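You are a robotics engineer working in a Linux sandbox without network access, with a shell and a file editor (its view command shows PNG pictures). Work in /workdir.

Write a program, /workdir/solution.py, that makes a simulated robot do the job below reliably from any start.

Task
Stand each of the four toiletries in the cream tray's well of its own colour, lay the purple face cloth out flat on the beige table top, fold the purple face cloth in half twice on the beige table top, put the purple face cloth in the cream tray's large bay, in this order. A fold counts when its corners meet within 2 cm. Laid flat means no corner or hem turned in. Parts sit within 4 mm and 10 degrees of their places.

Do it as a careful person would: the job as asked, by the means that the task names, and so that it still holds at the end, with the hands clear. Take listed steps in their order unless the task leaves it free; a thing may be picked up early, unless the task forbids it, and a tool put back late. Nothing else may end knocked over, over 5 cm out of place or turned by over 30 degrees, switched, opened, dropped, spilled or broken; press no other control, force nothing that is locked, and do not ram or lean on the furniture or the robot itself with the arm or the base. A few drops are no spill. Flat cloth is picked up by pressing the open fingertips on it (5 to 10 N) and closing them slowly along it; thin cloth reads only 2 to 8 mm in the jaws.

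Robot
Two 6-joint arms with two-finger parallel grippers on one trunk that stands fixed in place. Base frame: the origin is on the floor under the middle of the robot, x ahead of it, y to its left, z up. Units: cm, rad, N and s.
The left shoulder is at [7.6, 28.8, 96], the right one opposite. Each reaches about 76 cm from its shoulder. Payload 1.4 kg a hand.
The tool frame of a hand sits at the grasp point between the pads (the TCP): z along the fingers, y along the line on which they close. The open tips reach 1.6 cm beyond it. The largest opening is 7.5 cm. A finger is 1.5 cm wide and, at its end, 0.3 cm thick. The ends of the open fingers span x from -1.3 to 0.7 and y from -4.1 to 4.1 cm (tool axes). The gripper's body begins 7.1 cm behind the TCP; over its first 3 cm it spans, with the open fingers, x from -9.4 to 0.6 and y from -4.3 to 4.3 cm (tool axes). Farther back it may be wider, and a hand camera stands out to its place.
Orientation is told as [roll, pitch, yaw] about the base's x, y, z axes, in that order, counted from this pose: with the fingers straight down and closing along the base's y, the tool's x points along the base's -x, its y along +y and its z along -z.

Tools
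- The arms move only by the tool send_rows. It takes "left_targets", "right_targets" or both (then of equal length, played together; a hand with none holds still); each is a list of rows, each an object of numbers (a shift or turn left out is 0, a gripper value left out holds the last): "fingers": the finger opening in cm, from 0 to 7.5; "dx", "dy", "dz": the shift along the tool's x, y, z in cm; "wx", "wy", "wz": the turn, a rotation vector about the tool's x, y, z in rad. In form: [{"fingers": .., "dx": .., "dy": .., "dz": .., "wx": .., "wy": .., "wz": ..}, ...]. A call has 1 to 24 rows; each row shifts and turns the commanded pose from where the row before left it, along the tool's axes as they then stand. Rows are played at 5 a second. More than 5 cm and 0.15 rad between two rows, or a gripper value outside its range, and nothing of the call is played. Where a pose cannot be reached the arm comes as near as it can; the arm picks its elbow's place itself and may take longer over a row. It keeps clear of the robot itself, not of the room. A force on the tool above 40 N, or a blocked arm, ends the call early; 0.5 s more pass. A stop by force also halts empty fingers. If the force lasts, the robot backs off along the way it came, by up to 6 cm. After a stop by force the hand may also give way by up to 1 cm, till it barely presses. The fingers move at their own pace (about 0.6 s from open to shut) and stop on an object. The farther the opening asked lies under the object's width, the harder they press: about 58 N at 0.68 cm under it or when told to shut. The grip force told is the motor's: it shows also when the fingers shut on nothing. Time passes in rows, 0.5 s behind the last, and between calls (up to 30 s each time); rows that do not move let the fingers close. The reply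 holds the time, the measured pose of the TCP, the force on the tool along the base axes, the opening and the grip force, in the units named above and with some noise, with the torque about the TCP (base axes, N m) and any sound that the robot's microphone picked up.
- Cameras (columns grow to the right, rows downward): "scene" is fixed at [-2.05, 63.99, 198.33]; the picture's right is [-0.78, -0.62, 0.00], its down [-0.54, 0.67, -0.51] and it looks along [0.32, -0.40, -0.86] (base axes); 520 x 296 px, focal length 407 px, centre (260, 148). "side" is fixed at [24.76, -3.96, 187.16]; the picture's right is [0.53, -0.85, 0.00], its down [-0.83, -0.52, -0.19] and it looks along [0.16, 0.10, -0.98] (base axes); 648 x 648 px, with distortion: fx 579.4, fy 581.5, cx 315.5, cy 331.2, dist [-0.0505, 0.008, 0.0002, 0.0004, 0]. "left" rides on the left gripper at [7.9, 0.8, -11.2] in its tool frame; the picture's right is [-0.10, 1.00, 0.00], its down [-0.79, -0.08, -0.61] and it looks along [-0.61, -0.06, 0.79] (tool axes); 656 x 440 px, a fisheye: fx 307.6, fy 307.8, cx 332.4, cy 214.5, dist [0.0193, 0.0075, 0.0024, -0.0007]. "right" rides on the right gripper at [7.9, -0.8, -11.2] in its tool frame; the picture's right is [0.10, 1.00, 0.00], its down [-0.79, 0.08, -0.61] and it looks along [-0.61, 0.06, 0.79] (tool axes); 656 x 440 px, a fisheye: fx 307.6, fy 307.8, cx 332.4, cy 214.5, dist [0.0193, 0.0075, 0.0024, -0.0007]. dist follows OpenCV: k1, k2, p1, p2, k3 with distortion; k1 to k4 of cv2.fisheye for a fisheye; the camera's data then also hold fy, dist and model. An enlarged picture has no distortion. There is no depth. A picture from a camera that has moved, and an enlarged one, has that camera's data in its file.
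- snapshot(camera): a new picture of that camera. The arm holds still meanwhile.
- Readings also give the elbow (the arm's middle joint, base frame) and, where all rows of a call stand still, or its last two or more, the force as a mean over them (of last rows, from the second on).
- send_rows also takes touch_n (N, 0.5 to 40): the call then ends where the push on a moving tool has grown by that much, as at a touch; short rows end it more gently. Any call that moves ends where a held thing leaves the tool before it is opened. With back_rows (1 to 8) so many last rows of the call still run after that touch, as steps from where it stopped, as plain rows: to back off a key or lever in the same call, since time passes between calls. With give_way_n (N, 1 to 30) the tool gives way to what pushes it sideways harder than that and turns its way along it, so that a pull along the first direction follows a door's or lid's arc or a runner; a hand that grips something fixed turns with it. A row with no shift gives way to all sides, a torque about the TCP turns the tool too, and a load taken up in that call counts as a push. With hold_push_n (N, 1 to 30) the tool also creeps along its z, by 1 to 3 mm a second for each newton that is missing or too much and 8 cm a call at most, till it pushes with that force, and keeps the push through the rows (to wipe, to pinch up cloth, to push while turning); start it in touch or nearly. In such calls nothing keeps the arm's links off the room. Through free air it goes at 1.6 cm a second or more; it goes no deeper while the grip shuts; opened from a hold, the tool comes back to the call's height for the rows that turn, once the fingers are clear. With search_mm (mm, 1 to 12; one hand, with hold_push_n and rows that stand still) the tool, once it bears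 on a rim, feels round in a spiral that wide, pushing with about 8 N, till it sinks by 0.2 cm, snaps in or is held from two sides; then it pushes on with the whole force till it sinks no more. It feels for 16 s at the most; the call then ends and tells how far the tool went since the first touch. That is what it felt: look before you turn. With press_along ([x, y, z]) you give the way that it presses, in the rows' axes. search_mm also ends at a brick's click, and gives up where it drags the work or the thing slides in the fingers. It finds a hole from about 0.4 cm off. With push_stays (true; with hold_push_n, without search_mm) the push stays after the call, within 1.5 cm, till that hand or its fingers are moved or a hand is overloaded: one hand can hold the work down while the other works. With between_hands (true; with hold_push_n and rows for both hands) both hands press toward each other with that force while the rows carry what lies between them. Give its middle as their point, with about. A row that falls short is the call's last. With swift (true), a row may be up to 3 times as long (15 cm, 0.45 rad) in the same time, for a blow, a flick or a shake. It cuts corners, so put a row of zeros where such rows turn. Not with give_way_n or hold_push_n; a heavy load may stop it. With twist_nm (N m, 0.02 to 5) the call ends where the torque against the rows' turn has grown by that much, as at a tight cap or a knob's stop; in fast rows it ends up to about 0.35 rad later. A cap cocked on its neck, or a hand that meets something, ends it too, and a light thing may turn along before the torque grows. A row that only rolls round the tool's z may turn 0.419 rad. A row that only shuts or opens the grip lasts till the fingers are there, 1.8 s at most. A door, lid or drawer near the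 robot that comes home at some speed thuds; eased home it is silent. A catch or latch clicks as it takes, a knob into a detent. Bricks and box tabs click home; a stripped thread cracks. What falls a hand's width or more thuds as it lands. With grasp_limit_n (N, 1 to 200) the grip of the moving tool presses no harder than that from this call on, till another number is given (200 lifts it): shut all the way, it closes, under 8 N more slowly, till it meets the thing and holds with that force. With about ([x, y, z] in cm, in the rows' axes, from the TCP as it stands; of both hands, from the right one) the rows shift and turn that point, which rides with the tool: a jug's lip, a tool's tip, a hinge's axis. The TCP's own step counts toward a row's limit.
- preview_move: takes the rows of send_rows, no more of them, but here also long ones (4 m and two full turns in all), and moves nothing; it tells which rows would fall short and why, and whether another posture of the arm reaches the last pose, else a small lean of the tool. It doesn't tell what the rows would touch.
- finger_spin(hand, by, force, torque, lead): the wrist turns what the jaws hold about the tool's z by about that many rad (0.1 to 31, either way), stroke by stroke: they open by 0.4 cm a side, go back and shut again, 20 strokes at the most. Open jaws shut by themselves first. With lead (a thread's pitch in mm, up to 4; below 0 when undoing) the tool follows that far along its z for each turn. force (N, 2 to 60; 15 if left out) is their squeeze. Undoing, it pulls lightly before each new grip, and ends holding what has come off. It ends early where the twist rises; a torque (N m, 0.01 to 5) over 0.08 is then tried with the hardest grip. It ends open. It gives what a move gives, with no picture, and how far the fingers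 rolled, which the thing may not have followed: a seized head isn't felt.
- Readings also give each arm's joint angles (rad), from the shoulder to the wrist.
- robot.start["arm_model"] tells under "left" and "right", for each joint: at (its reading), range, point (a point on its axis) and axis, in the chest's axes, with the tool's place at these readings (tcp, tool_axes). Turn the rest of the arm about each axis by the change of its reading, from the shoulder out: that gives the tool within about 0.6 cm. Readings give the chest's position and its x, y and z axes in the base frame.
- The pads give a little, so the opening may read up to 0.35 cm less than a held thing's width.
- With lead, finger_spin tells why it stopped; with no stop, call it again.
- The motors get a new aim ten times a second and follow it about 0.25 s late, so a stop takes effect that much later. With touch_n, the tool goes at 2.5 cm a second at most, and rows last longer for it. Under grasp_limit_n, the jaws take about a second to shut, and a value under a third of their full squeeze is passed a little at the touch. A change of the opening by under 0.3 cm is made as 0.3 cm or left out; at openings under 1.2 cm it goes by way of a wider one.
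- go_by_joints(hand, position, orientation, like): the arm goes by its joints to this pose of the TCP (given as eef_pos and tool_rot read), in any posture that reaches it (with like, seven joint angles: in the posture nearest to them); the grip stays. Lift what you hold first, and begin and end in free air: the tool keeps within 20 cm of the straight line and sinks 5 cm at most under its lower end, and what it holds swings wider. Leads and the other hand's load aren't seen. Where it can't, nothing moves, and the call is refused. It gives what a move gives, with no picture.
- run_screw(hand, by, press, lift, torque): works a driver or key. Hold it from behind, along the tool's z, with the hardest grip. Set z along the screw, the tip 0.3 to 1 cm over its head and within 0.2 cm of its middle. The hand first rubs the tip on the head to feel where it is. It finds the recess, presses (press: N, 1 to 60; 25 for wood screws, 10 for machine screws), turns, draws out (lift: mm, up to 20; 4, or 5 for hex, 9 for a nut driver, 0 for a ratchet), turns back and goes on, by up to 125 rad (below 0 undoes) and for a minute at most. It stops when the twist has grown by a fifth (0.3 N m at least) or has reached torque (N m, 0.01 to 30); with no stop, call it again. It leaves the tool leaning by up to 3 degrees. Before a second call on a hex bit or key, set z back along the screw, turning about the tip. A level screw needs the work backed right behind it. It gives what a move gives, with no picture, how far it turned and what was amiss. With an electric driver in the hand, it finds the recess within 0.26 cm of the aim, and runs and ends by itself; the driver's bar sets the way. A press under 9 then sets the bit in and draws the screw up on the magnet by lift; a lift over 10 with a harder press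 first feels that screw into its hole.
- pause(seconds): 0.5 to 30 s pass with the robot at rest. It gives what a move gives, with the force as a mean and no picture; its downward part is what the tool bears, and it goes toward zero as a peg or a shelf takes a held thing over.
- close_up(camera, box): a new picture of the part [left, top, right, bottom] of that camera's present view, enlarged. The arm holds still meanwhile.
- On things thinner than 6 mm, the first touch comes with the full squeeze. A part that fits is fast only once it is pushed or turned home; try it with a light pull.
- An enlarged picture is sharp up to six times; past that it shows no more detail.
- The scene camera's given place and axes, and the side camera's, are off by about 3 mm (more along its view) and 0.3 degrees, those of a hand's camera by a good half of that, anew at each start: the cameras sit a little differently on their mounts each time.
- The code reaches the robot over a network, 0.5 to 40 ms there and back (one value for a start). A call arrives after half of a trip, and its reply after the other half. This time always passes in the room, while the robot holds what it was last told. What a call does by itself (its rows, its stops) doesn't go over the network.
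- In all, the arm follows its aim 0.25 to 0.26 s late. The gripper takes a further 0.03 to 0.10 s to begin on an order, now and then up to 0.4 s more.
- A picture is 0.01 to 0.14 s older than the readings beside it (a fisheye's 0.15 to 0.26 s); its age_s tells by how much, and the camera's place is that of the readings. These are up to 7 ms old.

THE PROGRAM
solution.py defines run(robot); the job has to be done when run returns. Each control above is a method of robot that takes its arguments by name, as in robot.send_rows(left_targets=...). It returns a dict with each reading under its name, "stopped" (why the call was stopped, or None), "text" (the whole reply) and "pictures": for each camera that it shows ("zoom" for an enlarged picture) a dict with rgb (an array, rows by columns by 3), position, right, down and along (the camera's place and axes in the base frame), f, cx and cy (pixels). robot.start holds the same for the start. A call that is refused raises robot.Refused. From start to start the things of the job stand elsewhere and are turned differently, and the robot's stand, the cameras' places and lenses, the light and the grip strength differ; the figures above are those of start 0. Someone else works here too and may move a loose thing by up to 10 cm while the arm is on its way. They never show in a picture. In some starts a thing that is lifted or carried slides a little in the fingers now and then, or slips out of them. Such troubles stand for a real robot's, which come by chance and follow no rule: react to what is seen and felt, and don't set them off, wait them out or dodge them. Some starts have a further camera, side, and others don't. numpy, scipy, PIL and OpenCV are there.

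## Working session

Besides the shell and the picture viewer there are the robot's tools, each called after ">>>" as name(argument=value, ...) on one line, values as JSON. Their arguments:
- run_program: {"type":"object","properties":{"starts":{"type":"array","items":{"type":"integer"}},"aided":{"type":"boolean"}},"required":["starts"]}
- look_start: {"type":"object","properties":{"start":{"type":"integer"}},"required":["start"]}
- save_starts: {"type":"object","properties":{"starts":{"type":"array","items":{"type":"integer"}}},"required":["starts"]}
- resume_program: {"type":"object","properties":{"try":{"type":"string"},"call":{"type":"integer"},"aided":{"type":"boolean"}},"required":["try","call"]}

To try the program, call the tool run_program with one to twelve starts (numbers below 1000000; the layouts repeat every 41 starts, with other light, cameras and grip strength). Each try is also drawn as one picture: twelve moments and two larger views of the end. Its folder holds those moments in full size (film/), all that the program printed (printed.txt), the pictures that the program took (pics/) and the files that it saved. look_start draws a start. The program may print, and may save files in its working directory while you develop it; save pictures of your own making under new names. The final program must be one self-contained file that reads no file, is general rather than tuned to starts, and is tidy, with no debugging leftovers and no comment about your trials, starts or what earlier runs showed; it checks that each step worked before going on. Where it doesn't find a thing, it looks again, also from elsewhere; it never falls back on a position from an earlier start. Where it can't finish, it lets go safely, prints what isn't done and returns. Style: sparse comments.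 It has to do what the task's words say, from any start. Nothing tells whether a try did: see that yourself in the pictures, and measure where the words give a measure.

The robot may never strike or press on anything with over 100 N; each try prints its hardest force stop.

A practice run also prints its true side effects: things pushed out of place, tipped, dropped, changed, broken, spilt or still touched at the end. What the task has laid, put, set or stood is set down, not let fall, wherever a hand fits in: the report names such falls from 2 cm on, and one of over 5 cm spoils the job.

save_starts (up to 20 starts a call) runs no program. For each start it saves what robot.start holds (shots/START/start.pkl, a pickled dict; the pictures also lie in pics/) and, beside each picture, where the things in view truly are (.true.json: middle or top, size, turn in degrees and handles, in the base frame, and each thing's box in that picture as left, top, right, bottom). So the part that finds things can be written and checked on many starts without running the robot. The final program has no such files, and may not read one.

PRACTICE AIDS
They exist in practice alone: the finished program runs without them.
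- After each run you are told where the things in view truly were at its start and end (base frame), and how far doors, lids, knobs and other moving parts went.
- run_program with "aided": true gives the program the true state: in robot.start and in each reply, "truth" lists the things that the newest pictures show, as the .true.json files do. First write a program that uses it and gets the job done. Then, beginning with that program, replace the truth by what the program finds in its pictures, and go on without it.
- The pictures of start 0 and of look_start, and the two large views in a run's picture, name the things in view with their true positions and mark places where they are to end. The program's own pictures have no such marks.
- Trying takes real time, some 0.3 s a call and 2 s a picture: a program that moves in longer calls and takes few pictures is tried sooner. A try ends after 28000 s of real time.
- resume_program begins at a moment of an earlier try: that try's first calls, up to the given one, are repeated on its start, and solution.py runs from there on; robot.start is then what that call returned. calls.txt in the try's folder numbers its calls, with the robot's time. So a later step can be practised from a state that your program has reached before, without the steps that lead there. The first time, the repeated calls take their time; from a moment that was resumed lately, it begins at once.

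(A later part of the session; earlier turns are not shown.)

View /workdir/runs/081_start1061/film.png

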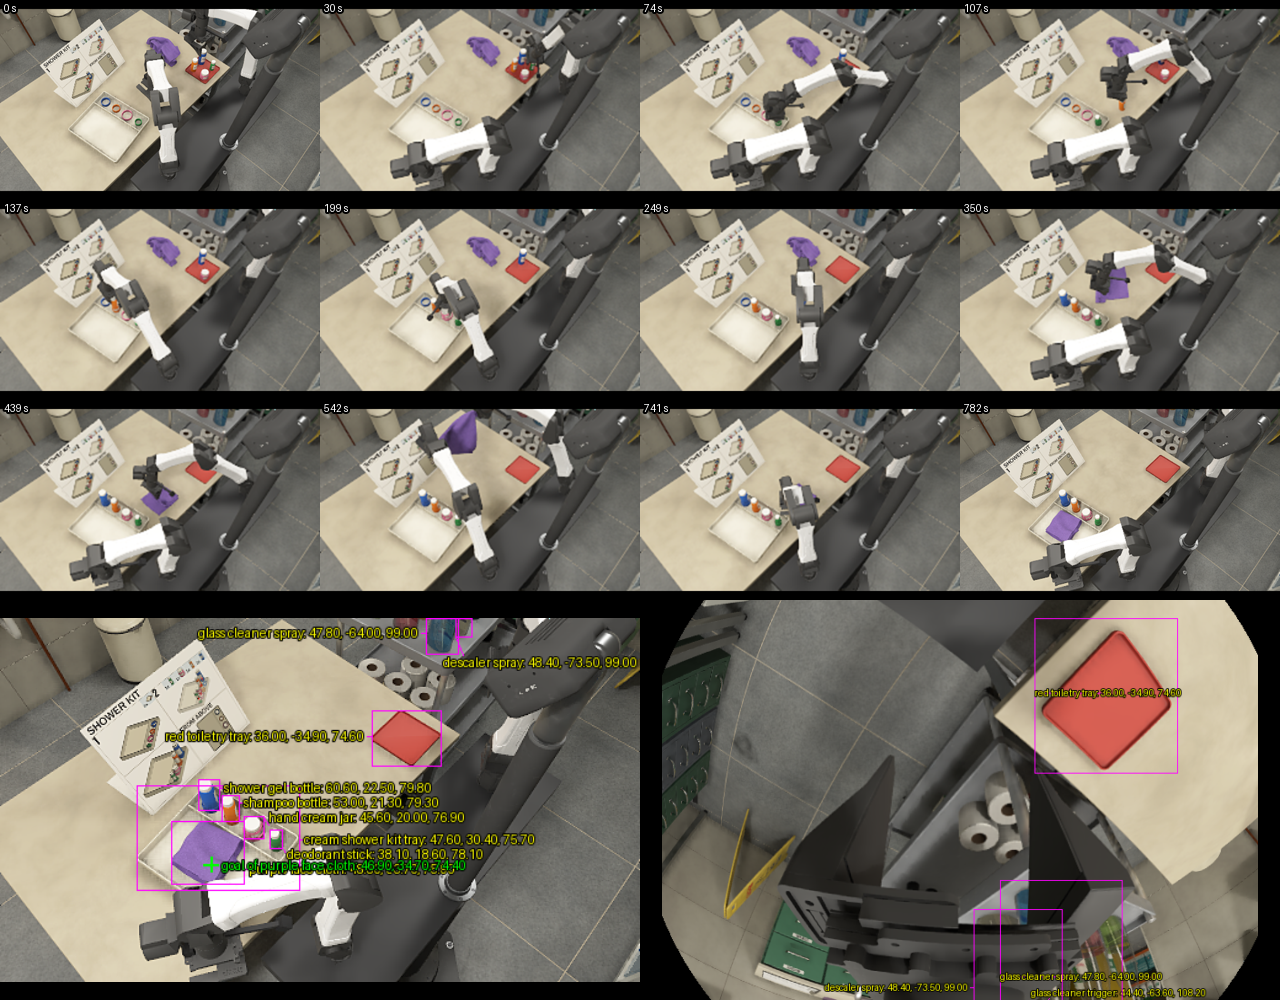

